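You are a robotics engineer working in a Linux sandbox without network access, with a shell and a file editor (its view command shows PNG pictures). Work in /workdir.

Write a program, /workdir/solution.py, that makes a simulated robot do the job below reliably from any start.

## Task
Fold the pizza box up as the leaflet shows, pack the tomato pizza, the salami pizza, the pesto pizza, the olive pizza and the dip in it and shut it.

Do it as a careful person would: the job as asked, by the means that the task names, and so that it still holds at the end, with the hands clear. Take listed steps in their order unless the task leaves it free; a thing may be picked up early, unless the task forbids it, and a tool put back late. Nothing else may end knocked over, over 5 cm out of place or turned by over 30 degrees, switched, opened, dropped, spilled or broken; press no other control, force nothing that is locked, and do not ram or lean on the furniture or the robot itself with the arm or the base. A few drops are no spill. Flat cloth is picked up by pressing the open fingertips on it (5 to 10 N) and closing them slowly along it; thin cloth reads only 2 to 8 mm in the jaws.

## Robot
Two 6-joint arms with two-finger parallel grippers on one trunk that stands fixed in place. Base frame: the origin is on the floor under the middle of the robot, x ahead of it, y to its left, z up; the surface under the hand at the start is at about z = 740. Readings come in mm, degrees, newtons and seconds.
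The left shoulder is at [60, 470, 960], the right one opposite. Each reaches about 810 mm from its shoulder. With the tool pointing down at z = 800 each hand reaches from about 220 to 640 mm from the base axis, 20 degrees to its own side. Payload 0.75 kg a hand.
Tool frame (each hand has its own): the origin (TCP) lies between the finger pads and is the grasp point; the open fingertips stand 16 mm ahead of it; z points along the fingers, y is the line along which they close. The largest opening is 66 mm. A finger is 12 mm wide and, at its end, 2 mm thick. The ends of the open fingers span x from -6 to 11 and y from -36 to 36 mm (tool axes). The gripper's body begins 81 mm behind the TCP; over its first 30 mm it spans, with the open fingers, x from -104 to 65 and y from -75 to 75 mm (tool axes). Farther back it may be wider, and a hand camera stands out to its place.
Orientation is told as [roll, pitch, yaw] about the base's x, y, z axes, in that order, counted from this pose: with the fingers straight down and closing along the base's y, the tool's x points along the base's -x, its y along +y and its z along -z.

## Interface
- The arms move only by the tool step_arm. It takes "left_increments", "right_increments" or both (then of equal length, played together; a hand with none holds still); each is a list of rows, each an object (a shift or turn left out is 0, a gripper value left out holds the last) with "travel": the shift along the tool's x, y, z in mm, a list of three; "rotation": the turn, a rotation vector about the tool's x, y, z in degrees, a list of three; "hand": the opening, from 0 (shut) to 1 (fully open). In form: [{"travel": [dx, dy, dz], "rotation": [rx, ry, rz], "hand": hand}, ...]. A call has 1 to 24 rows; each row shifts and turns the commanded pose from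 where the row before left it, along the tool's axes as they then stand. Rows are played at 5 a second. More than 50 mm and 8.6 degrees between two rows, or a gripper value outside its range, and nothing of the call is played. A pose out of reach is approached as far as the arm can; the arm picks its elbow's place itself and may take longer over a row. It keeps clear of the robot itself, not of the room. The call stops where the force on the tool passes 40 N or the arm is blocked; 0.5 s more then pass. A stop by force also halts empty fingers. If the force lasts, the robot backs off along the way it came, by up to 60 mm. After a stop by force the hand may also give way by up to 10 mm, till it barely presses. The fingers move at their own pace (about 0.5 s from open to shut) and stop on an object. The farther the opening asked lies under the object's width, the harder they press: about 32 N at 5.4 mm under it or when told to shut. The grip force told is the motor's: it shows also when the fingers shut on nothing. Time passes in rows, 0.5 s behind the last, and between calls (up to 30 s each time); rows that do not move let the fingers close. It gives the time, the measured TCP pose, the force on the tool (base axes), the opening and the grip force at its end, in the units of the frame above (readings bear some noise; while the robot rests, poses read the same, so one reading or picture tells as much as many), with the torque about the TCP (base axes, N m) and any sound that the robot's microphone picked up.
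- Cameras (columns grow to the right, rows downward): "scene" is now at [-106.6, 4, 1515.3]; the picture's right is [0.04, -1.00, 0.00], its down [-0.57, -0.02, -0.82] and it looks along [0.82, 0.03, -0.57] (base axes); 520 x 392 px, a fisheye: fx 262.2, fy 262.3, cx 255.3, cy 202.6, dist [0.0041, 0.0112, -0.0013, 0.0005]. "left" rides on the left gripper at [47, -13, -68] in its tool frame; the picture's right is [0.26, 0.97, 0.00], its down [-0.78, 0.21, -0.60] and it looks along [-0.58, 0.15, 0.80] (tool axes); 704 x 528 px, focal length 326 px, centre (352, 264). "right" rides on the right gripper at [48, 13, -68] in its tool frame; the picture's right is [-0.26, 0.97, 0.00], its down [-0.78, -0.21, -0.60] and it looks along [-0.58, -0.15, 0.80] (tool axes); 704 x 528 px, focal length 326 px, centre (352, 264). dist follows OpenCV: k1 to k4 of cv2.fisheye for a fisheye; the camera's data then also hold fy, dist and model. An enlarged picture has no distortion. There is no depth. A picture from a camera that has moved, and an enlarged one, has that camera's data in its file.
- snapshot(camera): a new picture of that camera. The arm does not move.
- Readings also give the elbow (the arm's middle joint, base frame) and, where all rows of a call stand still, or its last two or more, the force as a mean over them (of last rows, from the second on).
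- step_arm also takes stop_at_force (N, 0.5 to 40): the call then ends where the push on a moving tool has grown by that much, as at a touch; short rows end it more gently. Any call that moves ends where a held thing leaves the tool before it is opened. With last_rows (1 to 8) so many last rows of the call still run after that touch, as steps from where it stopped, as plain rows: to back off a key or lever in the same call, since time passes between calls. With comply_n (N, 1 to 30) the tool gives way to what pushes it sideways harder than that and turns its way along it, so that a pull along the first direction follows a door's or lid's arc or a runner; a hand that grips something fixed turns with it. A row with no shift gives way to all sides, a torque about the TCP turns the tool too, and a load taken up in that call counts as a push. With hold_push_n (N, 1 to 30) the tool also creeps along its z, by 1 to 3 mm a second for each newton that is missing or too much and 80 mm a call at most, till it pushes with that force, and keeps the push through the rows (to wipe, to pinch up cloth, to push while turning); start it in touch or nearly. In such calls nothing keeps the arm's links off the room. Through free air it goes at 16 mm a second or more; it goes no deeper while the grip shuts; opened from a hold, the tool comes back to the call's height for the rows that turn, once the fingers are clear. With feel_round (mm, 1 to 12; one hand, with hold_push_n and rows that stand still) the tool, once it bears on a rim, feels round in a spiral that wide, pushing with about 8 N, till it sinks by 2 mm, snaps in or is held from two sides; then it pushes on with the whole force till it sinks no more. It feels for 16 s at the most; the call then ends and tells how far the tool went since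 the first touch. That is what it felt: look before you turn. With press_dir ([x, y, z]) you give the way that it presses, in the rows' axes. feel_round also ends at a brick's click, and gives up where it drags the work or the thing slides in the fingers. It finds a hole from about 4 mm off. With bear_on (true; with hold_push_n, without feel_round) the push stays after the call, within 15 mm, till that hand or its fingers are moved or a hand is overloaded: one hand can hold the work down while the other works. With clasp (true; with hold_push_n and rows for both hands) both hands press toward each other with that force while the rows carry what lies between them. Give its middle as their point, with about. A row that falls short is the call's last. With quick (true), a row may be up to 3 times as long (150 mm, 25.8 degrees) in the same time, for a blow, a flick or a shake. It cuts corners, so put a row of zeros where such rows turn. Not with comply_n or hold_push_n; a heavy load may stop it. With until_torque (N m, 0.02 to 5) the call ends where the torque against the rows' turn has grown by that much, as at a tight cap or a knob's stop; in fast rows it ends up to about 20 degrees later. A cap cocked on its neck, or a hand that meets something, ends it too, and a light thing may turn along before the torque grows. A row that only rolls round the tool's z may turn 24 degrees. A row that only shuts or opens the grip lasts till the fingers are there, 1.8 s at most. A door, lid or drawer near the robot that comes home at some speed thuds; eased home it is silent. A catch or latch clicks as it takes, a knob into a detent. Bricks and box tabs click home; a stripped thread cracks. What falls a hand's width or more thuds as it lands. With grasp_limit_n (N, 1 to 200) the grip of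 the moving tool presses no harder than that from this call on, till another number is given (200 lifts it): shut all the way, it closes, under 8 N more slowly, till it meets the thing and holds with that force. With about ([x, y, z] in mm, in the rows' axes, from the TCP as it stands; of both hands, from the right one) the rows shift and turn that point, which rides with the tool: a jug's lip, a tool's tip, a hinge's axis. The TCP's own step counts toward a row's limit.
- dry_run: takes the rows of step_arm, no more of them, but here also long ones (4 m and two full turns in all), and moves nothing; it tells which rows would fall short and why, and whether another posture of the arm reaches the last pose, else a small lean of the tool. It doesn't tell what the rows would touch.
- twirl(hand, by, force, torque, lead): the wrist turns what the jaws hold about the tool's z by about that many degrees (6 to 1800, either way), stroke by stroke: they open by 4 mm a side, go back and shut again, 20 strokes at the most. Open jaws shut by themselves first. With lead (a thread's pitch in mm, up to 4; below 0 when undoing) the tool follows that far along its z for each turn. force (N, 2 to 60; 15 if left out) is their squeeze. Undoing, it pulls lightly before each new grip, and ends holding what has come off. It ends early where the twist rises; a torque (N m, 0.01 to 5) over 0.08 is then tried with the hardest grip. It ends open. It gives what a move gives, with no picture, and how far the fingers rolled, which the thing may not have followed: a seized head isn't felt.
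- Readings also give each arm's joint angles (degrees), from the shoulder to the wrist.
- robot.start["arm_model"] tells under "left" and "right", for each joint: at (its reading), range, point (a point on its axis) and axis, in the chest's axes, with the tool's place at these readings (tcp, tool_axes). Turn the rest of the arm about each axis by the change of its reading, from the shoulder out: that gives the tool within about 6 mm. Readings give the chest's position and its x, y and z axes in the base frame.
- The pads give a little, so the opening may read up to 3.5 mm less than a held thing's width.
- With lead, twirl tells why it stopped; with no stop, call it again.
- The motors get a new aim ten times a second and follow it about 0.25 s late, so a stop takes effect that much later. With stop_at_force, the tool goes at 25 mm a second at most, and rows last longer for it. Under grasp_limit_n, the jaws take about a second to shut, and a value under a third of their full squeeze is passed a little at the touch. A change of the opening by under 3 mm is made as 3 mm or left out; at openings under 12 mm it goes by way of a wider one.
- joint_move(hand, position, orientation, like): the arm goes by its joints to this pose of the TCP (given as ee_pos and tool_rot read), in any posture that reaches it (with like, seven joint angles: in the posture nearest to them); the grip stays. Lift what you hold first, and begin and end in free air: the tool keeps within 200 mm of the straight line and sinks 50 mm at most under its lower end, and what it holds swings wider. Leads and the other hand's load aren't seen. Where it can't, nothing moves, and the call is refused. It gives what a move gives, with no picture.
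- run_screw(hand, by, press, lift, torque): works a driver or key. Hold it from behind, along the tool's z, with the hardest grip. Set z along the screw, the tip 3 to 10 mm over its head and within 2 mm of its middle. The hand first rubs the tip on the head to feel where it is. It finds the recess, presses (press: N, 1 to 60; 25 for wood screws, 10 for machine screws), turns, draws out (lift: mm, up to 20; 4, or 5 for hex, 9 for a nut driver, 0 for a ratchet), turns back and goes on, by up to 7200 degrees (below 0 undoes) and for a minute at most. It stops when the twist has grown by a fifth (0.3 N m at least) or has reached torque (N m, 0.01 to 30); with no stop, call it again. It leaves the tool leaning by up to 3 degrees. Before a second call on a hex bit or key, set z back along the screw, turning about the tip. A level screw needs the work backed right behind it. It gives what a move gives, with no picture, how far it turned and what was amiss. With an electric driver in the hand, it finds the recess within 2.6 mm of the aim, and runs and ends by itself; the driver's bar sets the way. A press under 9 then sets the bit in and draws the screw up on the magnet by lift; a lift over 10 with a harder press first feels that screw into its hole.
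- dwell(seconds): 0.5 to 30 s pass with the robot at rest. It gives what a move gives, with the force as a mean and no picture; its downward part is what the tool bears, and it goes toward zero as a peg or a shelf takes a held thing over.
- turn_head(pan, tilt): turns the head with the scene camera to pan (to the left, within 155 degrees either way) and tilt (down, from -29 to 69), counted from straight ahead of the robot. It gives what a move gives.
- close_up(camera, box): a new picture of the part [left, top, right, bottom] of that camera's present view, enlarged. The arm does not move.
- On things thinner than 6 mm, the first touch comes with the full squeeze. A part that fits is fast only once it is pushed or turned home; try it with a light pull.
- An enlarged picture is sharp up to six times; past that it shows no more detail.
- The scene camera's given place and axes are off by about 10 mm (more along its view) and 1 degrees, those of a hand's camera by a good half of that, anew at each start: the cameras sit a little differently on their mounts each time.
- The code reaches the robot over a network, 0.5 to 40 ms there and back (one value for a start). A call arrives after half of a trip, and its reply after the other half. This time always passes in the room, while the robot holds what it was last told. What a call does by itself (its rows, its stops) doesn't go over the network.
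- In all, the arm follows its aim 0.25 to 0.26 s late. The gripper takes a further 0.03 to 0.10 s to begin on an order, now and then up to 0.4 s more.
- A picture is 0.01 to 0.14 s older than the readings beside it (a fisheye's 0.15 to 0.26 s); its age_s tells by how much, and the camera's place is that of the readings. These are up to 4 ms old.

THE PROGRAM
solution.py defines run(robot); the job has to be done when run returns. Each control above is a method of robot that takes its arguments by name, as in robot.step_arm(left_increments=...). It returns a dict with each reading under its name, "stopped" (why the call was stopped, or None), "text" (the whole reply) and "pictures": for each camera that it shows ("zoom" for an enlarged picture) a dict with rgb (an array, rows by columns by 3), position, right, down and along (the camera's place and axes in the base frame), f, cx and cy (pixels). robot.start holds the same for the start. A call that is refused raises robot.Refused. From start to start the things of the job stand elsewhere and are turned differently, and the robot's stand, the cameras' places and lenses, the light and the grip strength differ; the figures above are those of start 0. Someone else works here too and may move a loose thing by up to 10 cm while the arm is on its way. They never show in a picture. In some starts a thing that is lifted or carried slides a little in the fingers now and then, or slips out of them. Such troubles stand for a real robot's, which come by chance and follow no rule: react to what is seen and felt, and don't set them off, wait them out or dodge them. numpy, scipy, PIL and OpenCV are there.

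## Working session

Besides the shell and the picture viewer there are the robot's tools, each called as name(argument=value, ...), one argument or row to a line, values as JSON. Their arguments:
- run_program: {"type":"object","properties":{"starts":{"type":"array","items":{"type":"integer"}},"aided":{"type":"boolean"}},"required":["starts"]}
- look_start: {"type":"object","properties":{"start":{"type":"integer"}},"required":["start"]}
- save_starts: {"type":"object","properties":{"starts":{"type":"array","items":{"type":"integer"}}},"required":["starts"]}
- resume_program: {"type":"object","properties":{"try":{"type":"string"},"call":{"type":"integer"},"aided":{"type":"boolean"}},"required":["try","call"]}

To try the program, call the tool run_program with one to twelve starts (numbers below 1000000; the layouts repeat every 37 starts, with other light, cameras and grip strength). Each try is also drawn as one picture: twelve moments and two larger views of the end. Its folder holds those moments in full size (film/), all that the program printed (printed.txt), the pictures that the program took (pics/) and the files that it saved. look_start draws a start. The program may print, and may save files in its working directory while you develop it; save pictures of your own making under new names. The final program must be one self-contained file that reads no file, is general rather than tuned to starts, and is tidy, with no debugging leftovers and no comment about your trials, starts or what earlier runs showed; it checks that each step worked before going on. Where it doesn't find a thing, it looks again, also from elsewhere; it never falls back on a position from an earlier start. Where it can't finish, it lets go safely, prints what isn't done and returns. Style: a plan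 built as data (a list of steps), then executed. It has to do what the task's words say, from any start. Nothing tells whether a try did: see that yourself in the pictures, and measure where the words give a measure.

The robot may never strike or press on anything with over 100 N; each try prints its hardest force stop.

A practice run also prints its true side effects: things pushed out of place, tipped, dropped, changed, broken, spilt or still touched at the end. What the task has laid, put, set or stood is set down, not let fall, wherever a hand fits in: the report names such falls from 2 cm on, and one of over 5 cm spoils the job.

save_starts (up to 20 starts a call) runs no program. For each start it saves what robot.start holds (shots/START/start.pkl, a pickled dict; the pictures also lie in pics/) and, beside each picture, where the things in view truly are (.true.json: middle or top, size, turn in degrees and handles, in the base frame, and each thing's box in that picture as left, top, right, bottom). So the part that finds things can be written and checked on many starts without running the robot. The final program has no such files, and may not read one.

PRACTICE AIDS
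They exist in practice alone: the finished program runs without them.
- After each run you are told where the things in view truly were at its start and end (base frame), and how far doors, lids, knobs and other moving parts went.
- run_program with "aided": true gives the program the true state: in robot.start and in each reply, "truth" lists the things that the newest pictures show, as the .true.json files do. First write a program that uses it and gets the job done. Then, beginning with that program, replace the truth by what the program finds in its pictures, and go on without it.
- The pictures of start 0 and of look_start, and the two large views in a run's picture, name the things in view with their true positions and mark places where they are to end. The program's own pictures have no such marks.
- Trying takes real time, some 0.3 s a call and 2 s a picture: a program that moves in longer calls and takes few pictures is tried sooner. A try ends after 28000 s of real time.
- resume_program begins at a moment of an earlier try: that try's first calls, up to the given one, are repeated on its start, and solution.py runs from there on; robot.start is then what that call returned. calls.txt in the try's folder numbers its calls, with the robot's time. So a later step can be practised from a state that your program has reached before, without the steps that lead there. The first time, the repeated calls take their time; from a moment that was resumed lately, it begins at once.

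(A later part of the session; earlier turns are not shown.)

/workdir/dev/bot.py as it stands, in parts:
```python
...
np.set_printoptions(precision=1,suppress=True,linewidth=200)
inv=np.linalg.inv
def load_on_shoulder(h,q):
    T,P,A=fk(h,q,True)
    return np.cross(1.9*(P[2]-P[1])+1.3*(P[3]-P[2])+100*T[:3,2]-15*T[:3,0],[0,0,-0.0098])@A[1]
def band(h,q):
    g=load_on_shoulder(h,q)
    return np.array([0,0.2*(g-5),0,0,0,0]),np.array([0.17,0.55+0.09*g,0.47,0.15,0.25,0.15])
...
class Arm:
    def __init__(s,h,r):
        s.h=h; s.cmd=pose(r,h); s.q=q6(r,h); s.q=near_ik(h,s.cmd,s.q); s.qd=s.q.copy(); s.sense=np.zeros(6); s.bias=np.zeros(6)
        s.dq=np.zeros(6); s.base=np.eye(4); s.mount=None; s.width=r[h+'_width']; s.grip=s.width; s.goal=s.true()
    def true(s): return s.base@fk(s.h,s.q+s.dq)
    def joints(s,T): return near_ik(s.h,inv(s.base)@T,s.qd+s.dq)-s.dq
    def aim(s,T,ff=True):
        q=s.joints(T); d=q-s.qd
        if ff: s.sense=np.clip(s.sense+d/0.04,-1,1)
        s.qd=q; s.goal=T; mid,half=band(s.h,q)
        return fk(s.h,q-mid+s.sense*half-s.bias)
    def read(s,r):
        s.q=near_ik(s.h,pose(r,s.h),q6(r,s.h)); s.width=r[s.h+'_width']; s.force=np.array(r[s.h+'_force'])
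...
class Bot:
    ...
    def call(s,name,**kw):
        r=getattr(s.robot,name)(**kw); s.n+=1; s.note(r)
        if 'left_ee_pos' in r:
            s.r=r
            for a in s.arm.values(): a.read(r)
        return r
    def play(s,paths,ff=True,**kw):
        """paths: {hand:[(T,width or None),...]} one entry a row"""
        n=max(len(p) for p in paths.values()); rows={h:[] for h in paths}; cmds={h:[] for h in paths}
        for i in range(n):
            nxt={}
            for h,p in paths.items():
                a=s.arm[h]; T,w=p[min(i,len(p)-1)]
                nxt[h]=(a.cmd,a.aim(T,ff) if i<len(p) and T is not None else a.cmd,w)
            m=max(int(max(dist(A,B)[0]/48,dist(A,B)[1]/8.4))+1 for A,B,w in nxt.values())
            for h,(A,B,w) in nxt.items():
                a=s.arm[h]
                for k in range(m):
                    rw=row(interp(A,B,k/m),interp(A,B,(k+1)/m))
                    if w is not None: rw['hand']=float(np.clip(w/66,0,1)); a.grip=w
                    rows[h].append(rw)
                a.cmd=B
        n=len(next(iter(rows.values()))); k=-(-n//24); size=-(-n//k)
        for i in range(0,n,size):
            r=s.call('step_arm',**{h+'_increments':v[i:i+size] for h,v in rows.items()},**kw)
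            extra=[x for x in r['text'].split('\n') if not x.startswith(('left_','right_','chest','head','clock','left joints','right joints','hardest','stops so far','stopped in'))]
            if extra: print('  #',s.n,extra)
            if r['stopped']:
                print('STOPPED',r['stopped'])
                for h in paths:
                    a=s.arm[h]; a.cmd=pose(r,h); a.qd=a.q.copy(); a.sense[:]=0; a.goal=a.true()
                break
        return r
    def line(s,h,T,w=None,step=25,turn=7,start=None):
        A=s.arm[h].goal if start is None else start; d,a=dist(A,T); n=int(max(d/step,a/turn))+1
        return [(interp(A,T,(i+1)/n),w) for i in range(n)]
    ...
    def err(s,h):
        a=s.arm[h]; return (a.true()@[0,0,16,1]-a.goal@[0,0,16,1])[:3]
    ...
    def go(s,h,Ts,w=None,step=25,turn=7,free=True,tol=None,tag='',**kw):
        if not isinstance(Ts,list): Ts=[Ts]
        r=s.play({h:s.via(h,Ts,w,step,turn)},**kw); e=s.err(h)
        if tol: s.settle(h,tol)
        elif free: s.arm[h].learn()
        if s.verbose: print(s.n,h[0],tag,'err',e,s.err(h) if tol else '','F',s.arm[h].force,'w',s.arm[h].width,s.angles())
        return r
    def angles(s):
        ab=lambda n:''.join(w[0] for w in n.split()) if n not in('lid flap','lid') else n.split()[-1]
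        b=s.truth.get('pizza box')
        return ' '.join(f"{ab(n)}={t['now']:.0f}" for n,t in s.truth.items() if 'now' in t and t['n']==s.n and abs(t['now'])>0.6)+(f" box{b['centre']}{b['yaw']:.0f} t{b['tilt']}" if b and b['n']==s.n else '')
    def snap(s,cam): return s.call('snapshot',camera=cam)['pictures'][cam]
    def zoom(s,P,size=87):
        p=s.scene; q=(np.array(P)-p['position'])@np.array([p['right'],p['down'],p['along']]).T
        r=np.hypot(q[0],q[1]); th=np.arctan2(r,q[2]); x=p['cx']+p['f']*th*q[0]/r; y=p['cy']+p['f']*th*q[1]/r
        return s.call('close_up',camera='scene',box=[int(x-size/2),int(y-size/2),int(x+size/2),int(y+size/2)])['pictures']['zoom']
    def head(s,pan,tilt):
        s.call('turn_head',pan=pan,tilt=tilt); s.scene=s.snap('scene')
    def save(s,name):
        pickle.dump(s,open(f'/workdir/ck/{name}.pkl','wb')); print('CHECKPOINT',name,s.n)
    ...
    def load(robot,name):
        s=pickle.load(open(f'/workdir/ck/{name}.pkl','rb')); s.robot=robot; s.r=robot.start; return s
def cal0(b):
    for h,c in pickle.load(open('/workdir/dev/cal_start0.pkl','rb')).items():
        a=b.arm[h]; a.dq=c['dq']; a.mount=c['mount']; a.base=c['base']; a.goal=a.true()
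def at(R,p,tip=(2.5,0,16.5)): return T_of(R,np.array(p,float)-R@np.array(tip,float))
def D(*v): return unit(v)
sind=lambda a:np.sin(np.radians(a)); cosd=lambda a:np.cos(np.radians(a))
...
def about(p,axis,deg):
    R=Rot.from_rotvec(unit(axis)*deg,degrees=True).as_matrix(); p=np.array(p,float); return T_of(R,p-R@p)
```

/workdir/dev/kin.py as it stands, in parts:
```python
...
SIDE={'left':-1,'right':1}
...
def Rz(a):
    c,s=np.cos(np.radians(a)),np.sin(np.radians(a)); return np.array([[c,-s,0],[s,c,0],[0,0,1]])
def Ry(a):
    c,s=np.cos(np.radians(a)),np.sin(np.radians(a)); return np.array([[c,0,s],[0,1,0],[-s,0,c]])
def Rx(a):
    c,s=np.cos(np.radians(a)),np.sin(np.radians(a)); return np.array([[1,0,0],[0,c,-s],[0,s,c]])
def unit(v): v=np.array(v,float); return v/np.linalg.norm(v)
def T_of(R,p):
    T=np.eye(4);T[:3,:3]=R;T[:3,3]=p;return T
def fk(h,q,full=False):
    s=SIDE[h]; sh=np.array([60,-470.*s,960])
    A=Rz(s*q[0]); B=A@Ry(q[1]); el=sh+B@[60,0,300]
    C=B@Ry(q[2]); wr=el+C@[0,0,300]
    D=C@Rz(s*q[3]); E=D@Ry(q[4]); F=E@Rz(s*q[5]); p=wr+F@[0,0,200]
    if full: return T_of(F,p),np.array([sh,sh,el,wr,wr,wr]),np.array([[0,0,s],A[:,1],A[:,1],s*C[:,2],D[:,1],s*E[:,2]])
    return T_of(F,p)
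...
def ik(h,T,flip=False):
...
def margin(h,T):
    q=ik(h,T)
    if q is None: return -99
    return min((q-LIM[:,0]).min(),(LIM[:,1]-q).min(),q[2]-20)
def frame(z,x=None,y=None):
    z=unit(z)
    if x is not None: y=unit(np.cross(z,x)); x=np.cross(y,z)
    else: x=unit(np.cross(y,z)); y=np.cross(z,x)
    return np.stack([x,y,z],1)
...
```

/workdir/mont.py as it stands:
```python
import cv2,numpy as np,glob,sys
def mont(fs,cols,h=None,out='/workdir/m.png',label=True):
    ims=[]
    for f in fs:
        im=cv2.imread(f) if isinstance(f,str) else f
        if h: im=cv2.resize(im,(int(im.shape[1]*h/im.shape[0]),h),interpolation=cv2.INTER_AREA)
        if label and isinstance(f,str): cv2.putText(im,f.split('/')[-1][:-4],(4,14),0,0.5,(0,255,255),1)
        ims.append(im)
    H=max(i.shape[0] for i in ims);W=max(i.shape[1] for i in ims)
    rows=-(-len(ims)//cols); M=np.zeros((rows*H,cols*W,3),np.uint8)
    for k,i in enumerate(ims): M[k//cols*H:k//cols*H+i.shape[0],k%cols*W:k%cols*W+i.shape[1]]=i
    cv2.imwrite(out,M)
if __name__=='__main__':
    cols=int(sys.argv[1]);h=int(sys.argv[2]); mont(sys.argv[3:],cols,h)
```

```bash
cd /workdir && cat > dev/geom.py <<'E'
from kin import *
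from scipy.spatial import ConvexHull
import itertools,functools
def box(x,y,z): return np.array(list(itertools.product(x,y,z)),float)
def fill(V,step=7):
    H=ConvexHull(V); P=[V]
    for s in H.simplices:
        a,b,c=V[s]; n=int(max(np.linalg.norm(a-b),np.linalg.norm(a-c),np.linalg.norm(c-b))/step)+1
        P.append(np.array([a+(b-a)*i/n+(c-a)*j/n for i in range(n+1) for j in range(n+1-i)]))
    P=np.vstack(P); _,i=np.unique(np.round(P/(step*0.6)),axis=0,return_index=True)
    return np.unique(np.round(H.equations,5),axis=0),np.vstack([V,P[i]])
@functools.lru_cache(None)
def hand(h,w):
    parts={}
    for s in (1,-1):
        V=np.vstack([box((-2.5,7.5),(0,1.5),(16.5,)),box((-19,21),(3.5,21),(-30,))]); V[:,1]=s*(V[:,1]+w/2); parts['tip+' if s>0 else 'tip-']=fill(V,3.5)
        V=np.vstack([box((-19,21),(3.5,21),(-30,)),box((-28,28),(4,26.5),(-48,-75))]); V[:,1]=s*(V[:,1]+w/2); parts['fin+' if s>0 else 'fin-']=fill(V)
    m=SIDE[h]
    parts['rail']=fill(box((-22,22),(-76,76),(-100,-75)),10)
    parts['cam']=fill(np.vstack([box((43,65),(3*m,26*m),(-94,-70)),box((20,),(-5,15*m),(-115,-100))]),10)
    parts['dummy']=fill(np.vstack([box((-118,-65),(-21,21),(-140,-97)),box((-104,-30),(-21,21),(-125,-90))]),12)
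    parts['motor']=fill(box((-33,33),(-33,33),(-235,-100)),14)
    return parts
def sdf(E,P): return (P@E[:,:3].T+E[:,3]).max(1)
def xf(T,P): return P@T[:3,:3].T+T[:3,3]
def placed(parts,T):
    return {k:(np.c_[E[:,:3]@T[:3,:3].T,E[:,3]-(E[:,:3]@T[:3,:3].T)@T[:3,3]],xf(T,P)) for k,(E,P) in parts.items()}
def gaps(A,B,lim=30):
    out={}
    for a,(Ea,Pa) in A.items():
        for b,(Eb,Pb) in B.items():
            if (Pa.min(0)-Pb.max(0)).max()>lim or (Pb.min(0)-Pa.max(0)).max()>lim: continue
            d=min(sdf(Eb,Pa).min(),sdf(Ea,Pb).min())
            if d<lim: out[a+'/'+b]=round(float(d),1)
    return dict(sorted(out.items(),key=lambda x:x[1]))
LINK=fill(box((-32,32),(-32,32),(0,300)),20)
def arm_parts(h,T,w):
    P=placed(hand(h,round(w)),T); q=ik(h,T)
    if q is not None:
        _,J,A=fk(h,q,True); P.update(placed({'fore':LINK},T_of(frame(J[3]-J[2],y=A[2]),J[2])))
    return P
def turn(p,axis,deg):
    R=Rot.from_rotvec(unit(axis)*deg,degrees=True).as_matrix(); p=np.array(p,float); return T_of(R,p-R@p)
def slab(pts): return fill(np.array([(u,v,z) for u,v in pts for z in (0,3)],float),6)
def sym(pts): return pts+[(-u,v) for u,v in pts]
PAN={'base':(None,None,None,slab(sym([(86.5,-91.7),(86.5,91.5)]))),
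 'fw':('base',(0,-91.7,1.5),(-1,0,0),slab(sym([(88,-91.7),(88,-141.8)]))),
 'wt':('fw',(0,-141.8,1.5),(-1,0,0),slab(sym([(84,-141.8),(84,-148.4)]))),
 'iw':('wt',(0,-148.4,1.5),(-1,0,0),slab(sym([(84,-148.4),(81,-196.4),(65,-199.4)]))),
 'bw':('base',(0,91.5,1.5),(1,0,0),slab(sym([(86,91.5),(86,141.5)]))),
 'lid':('bw',(0,141.5,1.5),(1,0,0),slab(sym([(82,141.5),(82,314.8)]))),
 'flap':('lid',(0,314.8,1.5),(1,0,0),slab(sym([(77,314.8),(65,356.3)])))}
for n,s in (('r',1),('l',-1)):
    m=lambda pts:slab([(s*u,v) for u,v in pts])
    PAN[n+'s']=('base',(s*86.5,0,1.5),(0,-s,0),m([(86.5,-90),(86.5,90),(136.5,-90),(136.5,90)]))
    PAN[n+'fe']=(n+'s',(0,-88.3,1.5),(-1,0,0),m([(89.6,-88.3),(134.4,-88.3),(134.4,-129),(124,-148),(89.6,-148)]))
    PAN[n+'be']=(n+'s',(0,88.3,1.5),(1,0,0),m([(89.6,88.3),(134.4,88.3),(134.4,128),(124,146),(89.6,146)]))
    PAN[n+'lw']=('lid',(s*82.1,0,1.5),(0,-s,0),m([(82,150),(98,157),(110,169),(119,183),(123.8,195),(123.8,292.5),(82,308.5)]))
def panelT(name,ang):
    par,p,ax,_=PAN[name]
    return np.eye(4) if par is None else panelT(par,ang)@turn(p,ax,ang.get(name,0))
def blank(B,ang):
    out={}
    for n in PAN: out.update(placed({n:PAN[n][3]},B@panelT(n,ang)))
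    return out
TABLE={'table':(np.array([[0,0,1,-740.]]),box((-1000,2000),(-2000,2000),(740,700))),'deck':fill(box((-100,140),(-560,560),(850,912)),40)}
def report(poses,B=None,ang={},lim=12):
    """poses {h:(T,w)}"""
    P={h:arm_parts(h,T,w) for h,(T,w) in poses.items()}; out=[]
    for h,(T,w) in poses.items():
        g=gaps(P[h],{**TABLE,**(blank(B,ang) if B is not None else {})},lim)
        out.append(f"{h[0]}: m{margin(h,T):.0f} "+' '.join(f'{k}={v}' for k,v in list(g.items())[:6]))
    if len(P)==2: out.append('hh: '+' '.join(f'{k}={v}' for k,v in list(gaps(P['left'],P['right'],40).items())[:2]))
    return ' | '.join(out)
def render(poses,B,ang,views=((0,90),(0,0),(90,0),(35,30)),size=420,span=560,centre=None):
    import cv2
    parts=[(v[1],(190,190,190)) for v in blank(B,ang).values()]
    for h,(T,w) in poses.items(): parts+=[(v[1],(200,120,60) if h=='left' else (60,120,200)) for v in arm_parts(h,T,w).values()]
    c=(B@[0,30,70,1])[:3] if centre is None else centre; ims=[]
    for az,el in views:
        R=Rz(az)@Ry(el); im=np.full((size,size,3),255,np.uint8)
        for P,col in sorted(parts,key=lambda p:-((p[0].mean(0)-c)@R)[0]):
            q=(P-c)@R; xy=(size/2-q[:,1:]*size/span).astype(np.int32); H=cv2.convexHull(xy)
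            ov=im.copy(); cv2.fillConvexPoly(ov,H,col); im=cv2.addWeighted(ov,0.7,im,0.3,0); cv2.polylines(im,[H],True,(0,0,0),1)
        ims.append(im)
    return np.hstack(ims)
E
python3 - <<'E'
import re
s=open('/workdir/dev/bot.py').read()
s=s.replace('''    def aim(s,T,ff=True):
        q=s.joints(T); d=q-s.qd
        if ff: s.sense=np.clip(s.sense+d/0.04,-1,1)
        s.qd=q; s.goal=T; mid,half=band(s.h,q)
        return fk(s.h,q-mid+s.sense*half-s.bias)''','''    def aim(s,T,ff=True,F=None):
        q=s.joints(T); d=q-s.qd
        if F is not None: s.push=np.array(F,float)
        _,P,A=fk(s.h,q,True); lead=(np.cross((T@[0,0,16,1])[:3]-P,s.push)*A).sum(1)/1000/KP
        d=d+0.3*(lead-s.lead); s.lead=lead
        if ff: s.sense=np.clip(s.sense+d/0.04,-1,1)
        s.qd=q; s.goal=T; mid,half=band(s.h,q)
        return fk(s.h,q+lead-mid+s.sense*half-s.bias)''')
s=s.replace("s.bias=np.zeros(6)\n","s.bias=np.zeros(6); s.push=np.zeros(3); s.lead=np.zeros(6)\n",1)
s=s.replace("inv=np.linalg.inv\n","inv=np.linalg.inv\nKP=np.array([2.5,3.3,2.9,1.5,2.0,1.0])\n",1)
s=s.replace('''T,w=p[min(i,len(p)-1)]
                nxt[h]=(a.cmd,a.aim(T,ff) if''','''T,w,*F=p[min(i,len(p)-1)]
                nxt[h]=(a.cmd,a.aim(T,ff,*F) if''')
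s=s.replace("a.sense[:]=0; a.goal=a.true()","a.sense[:]=0; a.goal=a.true(); a.push=np.zeros(3); a.lead=np.zeros(6)")
open('/workdir/dev/bot.py','w').write(s)
E
cat > t1.py <<'E'
import sys;sys.path.insert(0,'dev')
from bot import *; from geom import *; import cv2
B=T_of(Rz(-4.34),[361.1,-109.6,740])
v=45
for sy in (1,-1):
  RL=Rx(-25)@frame([0,0,-1],y=[sy,0,0]); TL=B@at(RL,[-45,v,3])
  for ty in (1,-1):
    for th in (0,45,90,110):
        R=Rx(10)@frame(D(-sind(10),0,-cosd(10)),y=[ty,0,0]); w=50
        TR=B@at(R,(turn([86.5,0,1.5],[0,-1,0],th)@[136.5,v,0,1])[:3],(2.5,ty*w/2,16.5))
        print(sy,ty,th,report({'left':(TL,60),'right':(TR,w)},B,{'rs':th}))
cv2.imwrite('m.png',render({'left':(TL,60),'right':(TR,w)},B,{'rs':th}))
E
python3 t1.py
```

```text
1 1 0 l: m20 tip+/base=-1.2 tip-/base=-1.2 tip+/table=0.9 tip-/table=0.9 tip-/ls=6.1 | r: m10 tip+/table=-1.1 tip+/rs=-0.0 tip-/rs=4.3 tip-/base=4.7 tip-/table=7.7 | hh: rail/rail=19.1 rail/tip-=33.8
1 1 45 l: m20 tip+/base=-1.2 tip-/base=-1.2 tip+/table=0.9 tip-/table=0.9 tip-/ls=6.1 | r: m16 tip+/rs=0.0 | hh: rail/tip-=25.1 rail/fin-=27.5
1 1 90 l: m20 tip+/base=-1.2 tip-/base=-1.2 tip+/table=0.9 tip-/table=0.9 tip-/ls=6.1 | r: m23 tip+/rs=0.0 | hh: rail/tip-=7.7 rail/fin-=12.4
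1 1 110 l: m20 tip+/base=-1.2 tip-/base=-1.2 tip+/table=0.9 tip-/table=0.9 tip-/ls=6.1 | r: m25 tip+/rs=-0.3 | hh: fin+/tip-=1.4 fin+/fin-=7.2
1 -1 0 l: m20 tip+/base=-1.2 tip-/base=-1.2 tip+/table=0.9 tip-/table=0.9 tip-/ls=6.1 | r: m9 tip-/table=-1.1 tip-/rs=-0.0 tip+/rs=4.3 tip+/base=4.7 tip+/table=7.7 | hh: rail/rail=19.1 rail/tip+=33.7
1 -1 45 l: m20 tip+/base=-1.2 tip-/base=-1.2 tip+/table=0.9 tip-/table=0.9 tip-/ls=6.1 | r: m15 tip-/rs=0.0 | hh: rail/tip+=25.1 rail/fin+=27.5
1 -1 90 l: m20 tip+/base=-1.2 tip-/base=-1.2 tip+/table=0.9 tip-/table=0.9 tip-/ls=6.1 | r: m22 tip-/rs=0.0 | hh: rail/tip+=6.4 rail/fin+=10.4
1 -1 110 l: m20 tip+/base=-1.2 tip-/base=-1.2 tip+/table=0.9 tip-/table=0.9 tip-/ls=6.1 | r: m24 tip-/rs=-0.3 | hh: fin+/tip+=0.7 rail/tip+=5.5
-1 1 0 l: m21 tip+/base=-0.9 tip-/base=-0.9 tip+/table=0.9 tip-/table=0.9 tip+/ls=6.3 | r: m10 tip+/table=-1.1 tip+/rs=-0.0 tip-/rs=4.3 tip-/base=4.7 tip-/table=7.7 | hh: rail/rail=19.9 rail/tip-=33.5
-1 1 45 l: m21 tip+/base=-0.9 tip-/base=-0.9 tip+/table=0.9 tip-/table=0.9 tip+/ls=6.3 | r: m16 tip+/rs=0.0 | hh: rail/tip-=25.8 rail/fin-=27.8
-1 1 90 l: m21 tip+/base=-0.9 tip-/base=-0.9 tip+/table=0.9 tip-/table=0.9 tip+/ls=6.3 | r: m23 tip+/rs=0.0 | hh: rail/tip-=11.4 fin-/tip-=14.7
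-1 1 110 l: m21 tip+/base=-0.9 tip-/base=-0.9 tip+/table=0.9 tip-/table=0.9 tip+/ls=6.3 | r: m25 tip+/rs=-0.3 | hh: fin-/tip-=3.4 tip-/tip-=8.6
-1 -1 0 l: m21 tip+/base=-0.9 tip-/base=-0.9 tip+/table=0.9 tip-/table=0.9 tip+/ls=6.3 | r: m9 tip-/table=-1.1 tip-/rs=-0.0 tip+/rs=4.3 tip+/base=4.7 tip+/table=7.7 | hh: rail/rail=19.0 rail/tip+=33.5
-1 -1 45 l: m21 tip+/base=-0.9 tip-/base=-0.9 tip+/table=0.9 tip-/table=0.9 tip+/ls=6.3 | r: m15 tip-/rs=0.0 | hh: rail/tip+=25.8 rail/fin+=27.8
-1 -1 90 l: m21 tip+/base=-0.9 tip-/base=-0.9 tip+/table=0.9 tip-/table=0.9 tip+/ls=6.3 | r: m22 tip-/rs=0.0 | hh: rail/tip+=10.0 fin-/tip+=14.7
-1 -1 110 l: m21 tip+/base=-0.9 tip-/base=-0.9 tip+/table=0.9 tip-/table=0.9 tip+/ls=6.3 | r: m24 tip-/rs=-0.3 | hh: fin-/tip+=3.2 tip-/tip+=8.6
```

View /workdir/m.png

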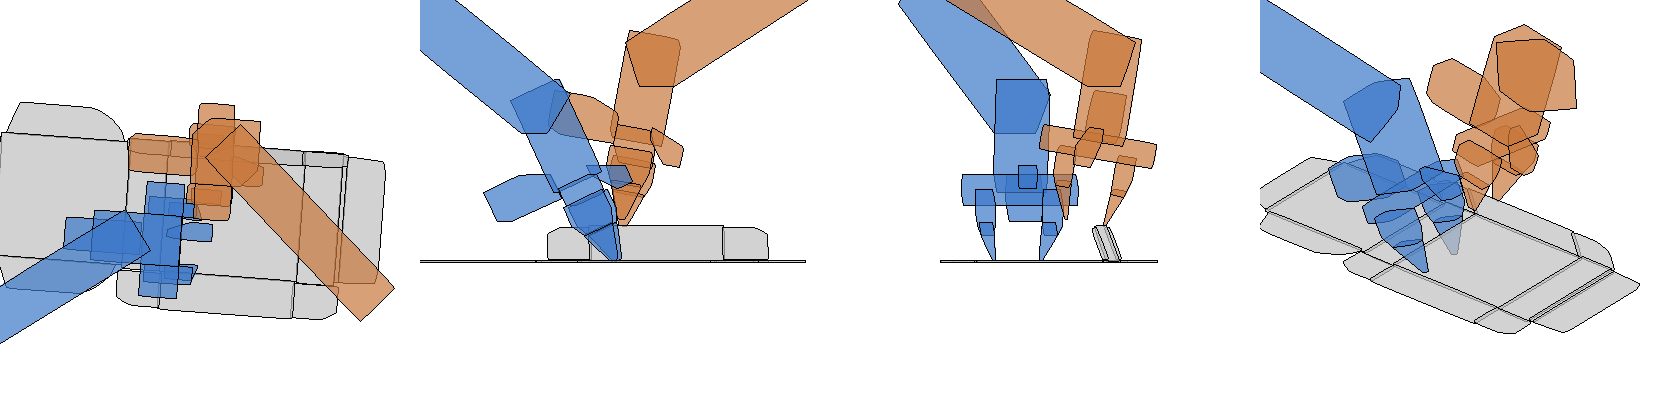

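```bash
cd /workdir && cat > solution.py <<'E'
import sys
sys.path.insert(0,'/workdir/dev')
from bot import *
def run(robot):
    b=Bot(robot); cal0(b)
    B=T_of(Rz(-4.34),[361.1,-109.6,740]); V=lambda *v:B[:3,:3]@v
    b.head(-5,55)
    def st(tag): print(b.n,tag,'L',b.err('left'),b.arm['left'].force,'R',b.err('right'),b.arm['right'].force,b.angles())
    RL=Rx(-28)@frame([0,0,-1],y=[-1,0,0]); tipL=(7.5 if RL[2,0]<0 else -2.5,0,16.5)
    TL=lambda z:B@at(RL,[-25,55,z],tipL)
    R=Rx(8)@frame(D(-sind(10),0,-cosd(10)),y=[1,0,0]); w=40; tip=(2.5,w/2,16.5); v=40
    TR=lambda u,z:B@at(R,[u,v,z],tip)
    b.go('right',TR(142,80),w); b.go('left',TL(80),60)
    b.go('left',TL(8),tol=0.7); b.go('right',TR(141,5),tol=0.7)
    b.snap('right')
    b.play({'left':[(TL(3),None,V(0,0,-f)) for f in (0,5,10,15,20)],'right':[(TR(141,z),None,V(0,0,-f)) for z,f in ((3,0),(1,0),(0.5,2))]}); st('down')
    b.play({'left':[(TL(3),None,V(f,0,-20)) for f in (0,0,3,6,9)],'right':[(TR(u,0.5),None,V(-f,0,-1)) for u,f in ((138,2),(136.5,3),(136.5,5),(136.5,8),(136.5,11))]}); st('push')
    b.snap('right')
    def arc(th,fr):
        p=about([86.5,0,1.5],[0,-1,0],th)@[136.5,v,0.5,1]; ft=min(th/4,3)
        F=V(-fr*cosd(th)-ft*sind(th),0,-fr*sind(th)+ft*cosd(th))
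        return (TR(p[0],p[2]),None,F),(TL(3),None,np.r_[-F[:2]*0.8,-20])
    for ths in ([3,6,9,12],[16,20,25,30],[35,40,45],[50,55,60]):
        A=[arc(t,11) for t in ths]
        b.play({'right':[a[0] for a in A],'left':[a[1] for a in A]}); st(f'th{ths[-1]}')
    b.snap('right'); b.zoom((B@[110,40,30,1])[:3])
    b.save('a')
    b.play({'right':[(TR(135,50),None,V(0,0,0)),(TR(150,60),None)],'left':[(TL(3),None,V(0,0,-10))]}); st('off')
    b.call('dwell',seconds=5); st('wait')
    b.snap('right')
E
```

```text
(no output)
```

run_program(
  starts=[0],
  aided=true,
)

```text
start 0: the program ran to its end; ended at 31 s after 27 calls; force stops 0; side effects: supper box is still touched; picture: runs/020_start0/film.png
truly, at the start (base frame, mm): pizza box middle [361.0, -110.0, 741.0], turned -4.0 degrees; tomato pizza middle [613.0, 162.0, 759.0], turned -91.0 degrees; pizza box inside top [361.0, -108.0, 743.0], turned -4.0 degrees; salami pizza middle [606.0, 64.0, 759.0], turned -96.0 degrees; pesto pizza middle [599.0, -34.0, 759.0], turned -92.0 degrees; olive pizza middle [592.0, -131.0, 759.0], turned -97.0 degrees; dip middle [586.0, -222.0, 763.0], turned -94.0 degrees; pizza box lid middle [378.0, 118.0, 741.0], turned to 0.0 degrees (shut 90.0, open 0.0); pizza box left lid wing middle [277.0, 129.0, 741.0], turned to 0.0 degrees (shut 90.0, open 0.0); pizza box front wall middle [352.0, -226.0, 741.0], turned to -0.0 degrees (shut 90.0, open 0.0); pizza box left side middle [250.0, -101.0, 741.0], turned to 0.0 degrees (shut 90.0, open 0.0); pizza box back wall middle [370.0, 7.0, 741.0], turned to -0.0 degrees (shut 90.0, open 0.0); pizza box left front ear middle [241.0, -218.0, 741.0], turned to -0.0 degrees (shut 90.0, open 0.0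); pizza box wall top middle [350.0, -254.0, 741.0], turned to -0.0 degrees (shut 90.0, open 0.0); pizza box left back ear middle [259.0, 15.0, 741.0], turned to 0.0 degrees (shut 90.0, open 0.0); pizza box lid flap middle [387.0, 225.0, 741.0], turned to 0.0 degrees (shut 90.0, open 0.0)
truly, at the end (base frame, mm): pizza box middle [357.0, -108.0, 741.0], turned -6.0 degrees; tomato pizza middle [613.0, 162.0, 759.0], turned -91.0 degrees; pizza box inside top [357.0, -107.0, 743.0], turned -6.0 degrees; salami pizza middle [606.0, 64.0, 759.0], turned -96.0 degrees; pesto pizza middle [599.0, -34.0, 759.0], turned -92.0 degrees; olive pizza middle [592.0, -131.0, 759.0], turned -97.0 degrees; dip middle [586.0, -222.0, 763.0], turned -94.0 degrees; pizza box back wall middle [369.0, 8.0, 741.0], turned to 0.0 degrees (shut 90.0, open 0.0); pizza box right side middle [468.0, -120.0, 742.0], turned to 0.0 degrees (shut 90.0, open 0.0); pizza box left back ear middle [258.0, 19.0, 742.0], turned to 0.0 degrees (shut 90.0, open 0.0); pizza box left side middle [246.0, -97.0, 742.0], turned to 0.0 degrees (shut 90.0, open 0.0); pizza box right back ear middle [480.0, -5.0, 742.0], turned to 0.0 degrees (shut 90.0, open 0.0); serving board middle [607.0, -28.0, 745.0], turned -94.0 degrees; pizza box lid middle [381.0, 119.0, 741.0], turned to -0.0 degrees (shut 90.0, open 0.0); pizza box right front ear middle [455.0, -237.0, 742.0], turned to 0.0 degrees (shut 90.0, open 0.0); pizza box front wall middle [344.0, -225.0, 742.0], turned to 0.1 degrees (shut 90.0, open 0.0)
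truly, parts that move: pizza box lid turns from 90 (shut) to 0 (open) degrees: 0 at the start, 0 to 0 on the way, -0 at the end; pizza box left lid wing turns from 90 (shut) to 0 (open) degrees: 0 at the start, 0 to 0 on the way, 0 at the end; pizza box front wall turns from 90 (shut) to 0 (open) degrees: -0 at the start, -0 to 0.1 on the way, 0.1 at the end; pizza box left side turns from 90 (shut) to 0 (open) degrees: 0 at the start, 0 to 0 on the way, 0 at the end; pizza box back wall turns from 90 (shut) to 0 (open) degrees: -0 at the start, -0 to -0 on the way, 0 at the end; pizza box left front ear turns from 90 (shut) to 0 (open) degrees: -0 at the start, -0 to -0 on the way, -0 at the end; pizza box wall top turns from 90 (shut) to 0 (open) degrees: -0 at the start, -0 to -0 on the way, -0 at the end; pizza box left back ear turns from 90 (shut) to 0 (open) degrees: 0 at the start, 0 to 0 on the way, 0 at the end
3 r  err [-0.4  0.8 -0.9]  F [-2.6 -2.3  1. ] w 40.0  box[361.0, -110.0, 741.0]-4 t0
4 l  err [0.1 0.7 0.4]  F [ 0.7 -1.8  0.6] w 60.1  box[361.0, -110.0, 741.0]-4 t0
9 l  err [ 0.9 -0.2  1.1] [0.8 0.  1.4] F [ 1.4 -0.2 -2.5] w 60.1  box[361.0, -110.0, 741.0]-4 t0
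14 r  err [0.9 1.2 2. ] [0.  0.2 2. ] F [-6.1 -5.4  0.9] w 40.0  box[361.0, -110.0, 741.0]-4 t0
16 down L [2.  0.9 0.4] [  8.7 -10.   32. ] R [1.8 0.7 1. ] [-2.3 -2.2  5.8]  box[361.0, -110.0, 741.0]-4 t0
17 push L [1.7 1.1 0.6] [-10.1  -3.9  15.8] R [-1.1 -0.7  1.3] [12.7 -2.4 10.8]  box[361.0, -110.0, 741.0]-4 t0
19 th12 L [1.5 1.1 0.7] [-8.6 -3.  14.5] R [-1.2 -1.3 -1.6] [18.8  4.7 -3.8] rs=8 box[361.0, -109.0, 741.0]-4 t0
20 th30 L [4.9 3.7 0.8] [-5.8 -3.2 14.9] R [-23.9   6.7 -14.6] [ 5.6  5.9 -2.6]  box[359.0, -108.0, 741.0]-6 t0
21 th45 L [5.5 4.2 0.6] [-2.6 -4.6 16.7] R [-23.1   3.5 -18.9] [ 5.4  4.5 -2.1]  box[360.0, -108.0, 741.0]-6 t0
22 th60 L [5.5 4.4 0.6] [ 2.6 -8.5 19.3] R [-21.2  -0.2 -21.4] [ 5.2  4.5 -1.7]  box[360.0, -108.0, 741.0]-6 t0
CHECKPOINT a 24
25 off L [2.6 4.6 0.9] [1.6 0.3 3.1] R [ 0.2 -1.3  1.7] [-7.  -4.5 -0.6]  box[358.0, -108.0, 741.0]-6 t0
26 wait L [1.5 4.  0.8] [ 1.7 -0.3  3.8] R [ 1.3 -1.3  1.8] [-5.2 -2.6  0.8]  box[357.0, -108.0, 741.0]-6 t0
```

```bash
cd /workdir && cat > solution.py <<'E'
import sys
sys.path.insert(0,'/workdir/dev')
from bot import *
def run(robot):
    b=Bot(robot); cal0(b); b.verbose=False
    B=T_of(Rz(-4.34),[361.1,-109.6,740]); V=lambda *v:B[:3,:3]@v
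    RL=Rx(-28)@frame([0,0,-1],y=[-1,0,0]); tipL=(7.5 if RL[2,0]<0 else -2.5,0,16.5)
    TL=lambda z:B@at(RL,[-25,55,z],tipL)
    b.go('left',TL(80),60); b.go('left',TL(8),tol=0.7)
    b.play({'left':[(TL(3),None,V(0,0,-f)) for f in (0,5,10,15,20)]})
    for al,be,push in ((10,0,6),(10,0,12),(25,0,8),(10,25,8),(2,0,8)):
        R=Rx(be)@frame(D(-sind(al),0,-cosd(al)),y=[1,0,0]); w=40 if al>5 else 0; tip=((7.5 if R[2,0]<0 else -2.5) if be else 2.5,w/2 if w else -1.5,16.5); v=40
        TR=lambda u,z:B@at(R,[u,v,z],tip)
        def st(tag):
            p=(inv(B)@b.arm['right'].true()@[*tip,1])[:3]; th=b.truth['right side']['now']
            print(tag,'tip',p,'th',th,'slip %.2f'%(p[2]-50*sind(th)),'R',b.arm['right'].force)
        print('TRIAL',al,be,push)
        b.play({'right':[(T,w,np.zeros(3)) for T,_ in b.line('right',TR(142,40))]}); b.go('right',TR(141,5),tol=0.7)
        b.snap('right')
        b.play({'right':[(TR(141,z),None,V(0,0,-f)) for z,f in ((3,0),(1,0),(0,3))]}); st('down')
        b.play({'left':[(TL(3),None,V(f*push,0,-20)) for f in (0,0,.3,.6,.8)],'right':[(TR(u,0),None,V(-f,0,-2)) for u,f in ((138,2),(136.5,3),(136.5,5),(136.5,push),(136.5,push))]}); st('push')
        b.snap('right')
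        for th in (1,2,4,4,6,8,8,10,12,14,16,18,20):
            p=about([86.5,0,1.5],[0,-1,0],th)@[136.5,v,0,1]
            b.play({'right':[(TR(p[0],p[2]),None,V(-push*cosd(th),0,-push*sind(th)+th/5))]}); st(th)
            if th>3 and b.truth['right side']['now']<0.5: break
        b.play({'left':[(TL(3),None,V(0,0,-20))],'right':[(T,None,np.zeros(3)) for T,_ in b.line('right',TR(136,40))]})
E
```

```text
(no output)
```

run_program(
  starts=[0],
  aided=true,
)

```text
start 0: the program crashed; ended at 40 s after 44 calls; force stops 0; side effects: supper box is still touched; picture: runs/021_start0/film.png
truly, at the start (base frame, mm): pizza box middle [361.0, -110.0, 741.0], turned -4.0 degrees; tomato pizza middle [613.0, 162.0, 759.0], turned -91.0 degrees; pizza box inside top [361.0, -108.0, 743.0], turned -4.0 degrees; salami pizza middle [606.0, 64.0, 759.0], turned -96.0 degrees; pesto pizza middle [599.0, -34.0, 759.0], turned -92.0 degrees; olive pizza middle [592.0, -131.0, 759.0], turned -97.0 degrees; dip middle [586.0, -222.0, 763.0], turned -94.0 degrees; pizza box lid middle [378.0, 118.0, 741.0], turned to 0.0 degrees (shut 90.0, open 0.0); pizza box left lid wing middle [277.0, 129.0, 741.0], turned to 0.0 degrees (shut 90.0, open 0.0); pizza box front wall middle [352.0, -226.0, 741.0], turned to -0.0 degrees (shut 90.0, open 0.0); pizza box left side middle [250.0, -101.0, 741.0], turned to 0.0 degrees (shut 90.0, open 0.0); pizza box back wall middle [370.0, 7.0, 741.0], turned to -0.0 degrees (shut 90.0, open 0.0); pizza box left front ear middle [241.0, -218.0, 741.0], turned to -0.0 degrees (shut 90.0, open 0.0); pizza box wall top middle [350.0, -254.0, 741.0], turned to -0.0 degrees (shut 90.0, open 0.0); pizza box left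 back ear middle [259.0, 15.0, 741.0], turned to 0.0 degrees (shut 90.0, open 0.0); pizza box lid flap middle [387.0, 225.0, 741.0], turned to 0.0 degrees (shut 90.0, open 0.0)
truly, at the end (base frame, mm): pizza box middle [353.0, -107.0, 741.0], turned -5.0 degrees; tomato pizza middle [613.0, 162.0, 759.0], turned -91.0 degrees; pizza box inside top [353.0, -105.0, 743.0], turned -5.0 degrees; salami pizza middle [606.0, 64.0, 759.0], turned -96.0 degrees; pesto pizza middle [599.0, -34.0, 759.0], turned -92.0 degrees; olive pizza middle [592.0, -131.0, 759.0], turned -97.0 degrees; dip middle [586.0, -222.0, 763.0], turned -94.0 degrees; pizza box back wall middle [364.0, 9.0, 742.0], turned to 0.0 degrees (shut 90.0, open 0.0); pizza box right side middle [464.0, -118.0, 742.0], turned to 1.4 degrees (shut 90.0, open 0.0); pizza box right back ear middle [475.0, -2.0, 742.0], turned to 0.0 degrees (shut 90.0, open 0.0); pizza box left back ear middle [253.0, 19.0, 742.0], turned to 0.0 degrees (shut 90.0, open 0.0); pizza box left side middle [241.0, -96.0, 742.0], turned to 0.0 degrees (shut 90.0, open 0.0); serving board middle [607.0, -28.0, 745.0], turned -94.0 degrees; pizza box right front ear middle [452.0, -235.0, 742.0], turned to 0.0 degrees (shut 90.0, open 0.0); pizza box lid middle [374.0, 120.0, 742.0], turned to -0.0 degrees (shut 90.0, open 0.0); pizza box front wall middle [341.0, -223.0, 742.0], turned to 0.0 degrees (shut 90.0, open 0.0)
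truly, parts that move: pizza box lid turns from 90 (shut) to 0 (open) degrees: 0 at the start, 0 to 0 on the way, -0 at the end; pizza box left lid wing turns from 90 (shut) to 0 (open) degrees: 0 at the start, 0 to 0 on the way, 0 at the end; pizza box front wall turns from 90 (shut) to 0 (open) degrees: -0 at the start, -0 to -0 on the way, 0 at the end; pizza box left side turns from 90 (shut) to 0 (open) degrees: 0 at the start, 0 to 0 on the way, 0 at the end; pizza box back wall turns from 90 (shut) to 0 (open) degrees: -0 at the start, -0 to -0 on the way, 0 at the end; pizza box left front ear turns from 90 (shut) to 0 (open) degrees: -0 at the start, -0 to -0 on the way, -0 at the end; pizza box wall top turns from 90 (shut) to 0 (open) degrees: -0 at the start, -0 to -0 on the way, -0 at the end; pizza box left back ear turns from 90 (shut) to 0 (open) degrees: 0 at the start, 0 to 0 on the way, 0 at the end
  37.8   1. ] th -0.0 slip 1.05 R [12.2  2.   4.6]
1 tip [135.2  37.8   6.3] th 6.0 slip 1.09 R [ 5.5 -3.3 -2.3]
2 tip [135.3  38.    6.3] th 6.1 slip 1.00 R [ 6.6 -1.7 -2.7]
4 tip [135.   38.1   3.5] th 2.9 slip 1.02 R [16.   5.8 -2.7]
4 tip [134.8  37.9   3.5] th 2.9 slip 1.02 R [16.7  5.1 -3. ]
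6 tip [134.6  37.7   3.9] th 3.3 slip 1.07 R [15.4  5.  -1.8]
8 tip [134.2  37.1   5.5] th 4.9 slip 1.24 R [19.   6.8 -3.5]
8 tip [134.1  37.    5.5] th 4.9 slip 1.24 R [16.6  5.5 -3.4]
10 tip [133.7  36.5   6.2] th 5.5 slip 1.39 R [10.3 -0.4 -1.8]
12 tip [133.5  36.    6.6] th 6.2 slip 1.15 R [10.1  0.7 -3.9]
14 tip [133.   35.9   8.3] th 8.3 slip 1.10 R [11.2  0.4 -3. ]
16 tip [132.8  35.7   8.8] th 9.0 slip 1.00 R [12.7  3.1 -4. ]
18 tip [132.6  35.8  10.8] th 10.9 slip 1.34 R [12.8  2.3 -5.1]
20 tip [132.2  35.4  13.4] th 13.9 slip 1.38 R [15.9  6.1 -5.3]
TRIAL 10 0 12
  # 35 ['right hand out of reach, approached as far as the arm can: row 1 (row 1: joint 2 at its end (1 is at the shoulder); short by 3.0 mm and 1.0 degrees)']
down tip [136.4  36.8   0.6] th 0.0 slip 0.57 R [ 4.2  6.  19.6]
push tip [133.6  36.1   0.9] th -0.0 slip 0.94 R [19.3  3.6 17.3]
1 tip [130.   36.1   3. ] th 2.1 slip 1.16 R [12.1 -0.6  0. ]
2 tip [128.9  36.5   1.5] th 0.2 slip 1.28 R [13.7  2.2  0. ]
4 tip [128.7  36.6   1.4] th 0.1 slip 1.27 R [12.8  2.4  1.1]
TRIAL 25 0 8
Traceback (most recent call last):
  File "solution.py", line 18, in run
    b.play({'right':[(T,w,np.zeros(3)) for T,_ in b.line('right',TR(142,40))]}); b.go('right',TR(141,5),tol=0.7)
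    ~~~~~~^^^^^^^^^^^^^^^^^^^^^^^^^^^^^^^^^^^^^^^^^^^^^^^^^^^^^^^^^^^^^^^^^^^^^
  File "/workdir/dev/bot.py", line 56, in play
    nxt[h]=(a.cmd,a.aim(T,ff,*F) if i<len(p) and T is not None else a.cmd,w)
                  ~~~~~^^^^^^^^^
  File "/workdir/dev/bot.py", line 26, in aim
    q=s.joints(T); d=q-s.qd
  File "/workdir/dev/bot.py", line 24, in joints
    def joints(s,T): return near_ik(s.h,inv(s.base)@T,s.qd+s.dq)-s.dq
                            ~~~~~~~^^^^^^^^^^^^^^^^^^^^^^^^^^^^^
  File "/workdir/dev/bot.py", line 16, in near_ik
    if q is None: raise ValueError(f'{h} out of reach {T[:3,3]}')
                  ^^^^^^^^^^^^^^^^^^^^^^^^^^^^^^^^^^^^^^^^^^^^^^^
ValueError: right out of reach [483.5 -79.5 803.7]
```

```bash
cd /workdir && cat $(ls -d runs/* | tail -1)/printed.txt | head -40
```

```text
TRIAL 10 0 6
  # 10 ['right hand out of reach, approached as far as the arm can: row 1 (row 1: joint 2 at its end (1 is at the shoulder); short by 3.0 mm and 1.0 degrees)']
down tip [138.   37.9   0.6] th 0.0 slip 0.57 R [-1.5 -1.  15. ]
push tip [135.4  37.8   1. ] th -0.0 slip 1.05 R [12.2  2.   4.6]
1 tip [135.2  37.8   6.3] th 6.0 slip 1.09 R [ 5.5 -3.3 -2.3]
2 tip [135.3  38.    6.3] th 6.1 slip 1.00 R [ 6.6 -1.7 -2.7]
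4 tip [135.   38.1   3.5] th 2.9 slip 1.02 R [16.   5.8 -2.7]
4 tip [134.8  37.9   3.5] th 2.9 slip 1.02 R [16.7  5.1 -3. ]
6 tip [134.6  37.7   3.9] th 3.3 slip 1.07 R [15.4  5.  -1.8]
8 tip [134.2  37.1   5.5] th 4.9 slip 1.24 R [19.   6.8 -3.5]
8 tip [134.1  37.    5.5] th 4.9 slip 1.24 R [16.6  5.5 -3.4]
10 tip [133.7  36.5   6.2] th 5.5 slip 1.39 R [10.3 -0.4 -1.8]
12 tip [133.5  36.    6.6] th 6.2 slip 1.15 R [10.1  0.7 -3.9]
14 tip [133.   35.9   8.3] th 8.3 slip 1.10 R [11.2  0.4 -3. ]
16 tip [132.8  35.7   8.8] th 9.0 slip 1.00 R [12.7  3.1 -4. ]
18 tip [132.6  35.8  10.8] th 10.9 slip 1.34 R [12.8  2.3 -5.1]
20 tip [132.2  35.4  13.4] th 13.9 slip 1.38 R [15.9  6.1 -5.3]
TRIAL 10 0 12
  # 35 ['right hand out of reach, approached as far as the arm can: row 1 (row 1: joint 2 at its end (1 is at the shoulder); short by 3.0 mm and 1.0 degrees)']
down tip [136.4  36.8   0.6] th 0.0 slip 0.57 R [ 4.2  6.  19.6]
push tip [133.6  36.1   0.9] th -0.0 slip 0.94 R [19.3  3.6 17.3]
1 tip [130.   36.1   3. ] th 2.1 slip 1.16 R [12.1 -0.6  0. ]
2 tip [128.9  36.5   1.5] th 0.2 slip 1.28 R [13.7  2.2  0. ]
4 tip [128.7  36.6   1.4] th 0.1 slip 1.27 R [12.8  2.4  1.1]
TRIAL 25 0 8
Traceback (most recent call last):
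  File "solution.py", line 18, in run
    b.play({'right':[(T,w,np.zeros(3)) for T,_ in b.line('right',TR(142,40))]}); b.go('right',TR(141,5),tol=0.7)
    ~~~~~~^^^^^^^^^^^^^^^^^^^^^^^^^^^^^^^^^^^^^^^^^^^^^^^^^^^^^^^^^^^^^^^^^^^^^
  File "/workdir/dev/bot.py", line 56, in play
    nxt[h]=(a.cmd,a.aim(T,ff,*F) if i<len(p) and T is not None else a.cmd,w)
                  ~~~~~^^^^^^^^^
  File "/workdir/dev/bot.py", line 26, in aim
    q=s.joints(T); d=q-s.qd
  File "/workdir/dev/bot.py", line 24, in joints
    def joints(s,T): return near_ik(s.h,inv(s.base)@T,s.qd+s.dq)-s.dq
```

```bash
cd /workdir && python3 mont.py 2 560 runs/021_start0/film/1[01]*.png; python3 - <<'E'
import json,glob,numpy as np
for s in range(20):
    d={}
    for f in glob.glob(f'/workdir/shots/{s}/pics/*.true.json'):
        for t in json.load(open(f))['things']: d[t['name']]=t
    b=d['pizza box']; P=np.array([d[n]['centre'][:2] for n in d if n.endswith('pizza') or n=='dip'])
    print(s,b['centre'][:2],b['yaw'],'food',P.mean(0).round(),'x',P[:,0].min(),P[:,0].max(),'y',P[:,1].min(),P[:,1].max(),[(n,t['centre'][:2]) for n,t in d.items() if 'pizza' not in n and n!='dip' and 'goal' not in n and 'centre' in t][:3])
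E
```

```text
0 [361.0, -110.0] -4.0 food [599. -32.] x 586.0 613.0 y -222.0 162.0 []
1 [339.0, -141.0] 2.0 food [ 596. -150.] x 591.0 601.0 y -340.0 44.0 [('microphone handle', [468.0, -557.0]), ('battery barrel', [348.0, -547.0])]
2 [271.0, 4.0] 1.0 food [527.  -9.] x 527.0 528.0 y -199.0 186.0 []
3 [300.0, 58.0] -5.0 food [535. -33.] x 519.0 552.0 y -223.0 160.0 [('battery barrel', [298.0, -397.0])]
4 [317.0, -108.0] 17.0 food [528.  14.] x 524.0 533.0 y -176.0 209.0 []
5 [291.0, -103.0] -3.0 food [558. -31.] x 553.0 563.0 y -221.0 164.0 []
6 [316.0, -44.0] 19.0 food [551.  34.] x 534.0 569.0 y -156.0 228.0 []
7 [297.0, -101.0] 14.0 food [535.  72.] x 524.0 544.0 y -118.0 266.0 []
8 [348.0, -74.0] -21.0 food [579. -64.] x 554.0 605.0 y -252.0 129.0 [('microphone handle', [468.0, -457.0]), ('battery barrel', [348.0, -447.0])]
9 [320.0, -123.0] 12.0 food [ 568. -170.] x 567.0 569.0 y -360.0 25.0 []
10 [301.0, -15.0] 29.0 food [539.  72.] x 522.0 555.0 y -117.0 266.0 [('microphone capsule', [298.0, -722.0]), ('capsule holder', [298.0, -722.0]), ('microphone dock', [378.0, -607.0])]
11 [289.0, 62.0] -27.0 food [555. -89.] x 548.0 563.0 y -284.0 101.0 [('microphone capsule', [298.0, -722.0]), ('capsule holder', [298.0, -722.0]), ('microphone dock', [378.0, -607.0])]
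12 [314.0, -48.0] 16.0 food [571. -34.] x 555.0 586.0 y -228.0 155.0 [('microphone handle', [418.0, -407.0]), ('battery barrel', [298.0, -397.0])]
13 [386.0, -163.0] -9.0 food [587.  12.] x 587.0 588.0 y -178.0 207.0 []
14 [337.0, 64.0] 6.0 food [607.  34.] x 595.0 620.0 y -156.0 228.0 [('microphone capsule', [348.0, -772.0]), ('microphone dock', [428.0, -657.0]), ('capsule holder', [348.0, -772.0])]
15 [290.0, 2.0] 19.0 food [535.  37.] x 511.0 558.0 y -152.0 230.0 []
16 [290.0, -12.0] 28.0 food [532.   9.] x 521.0 542.0 y -181.0 204.0 []
17 [311.0, -78.0] -11.0 food [ 543. -124.] x 540.0 545.0 y -314.0 71.0 [('microphone handle', [418.0, -557.0])]
18 [325.0, -169.0] 18.0 food [ 532. -148.] x 518.0 546.0 y -338.0 46.0 [('battery barrel', [298.0, -547.0]), ('microphone handle', [418.0, -557.0])]
19 [331.0, -119.0] 13.0 food [546. -54.] x 536.0 555.0 y -244.0 141.0 []
```

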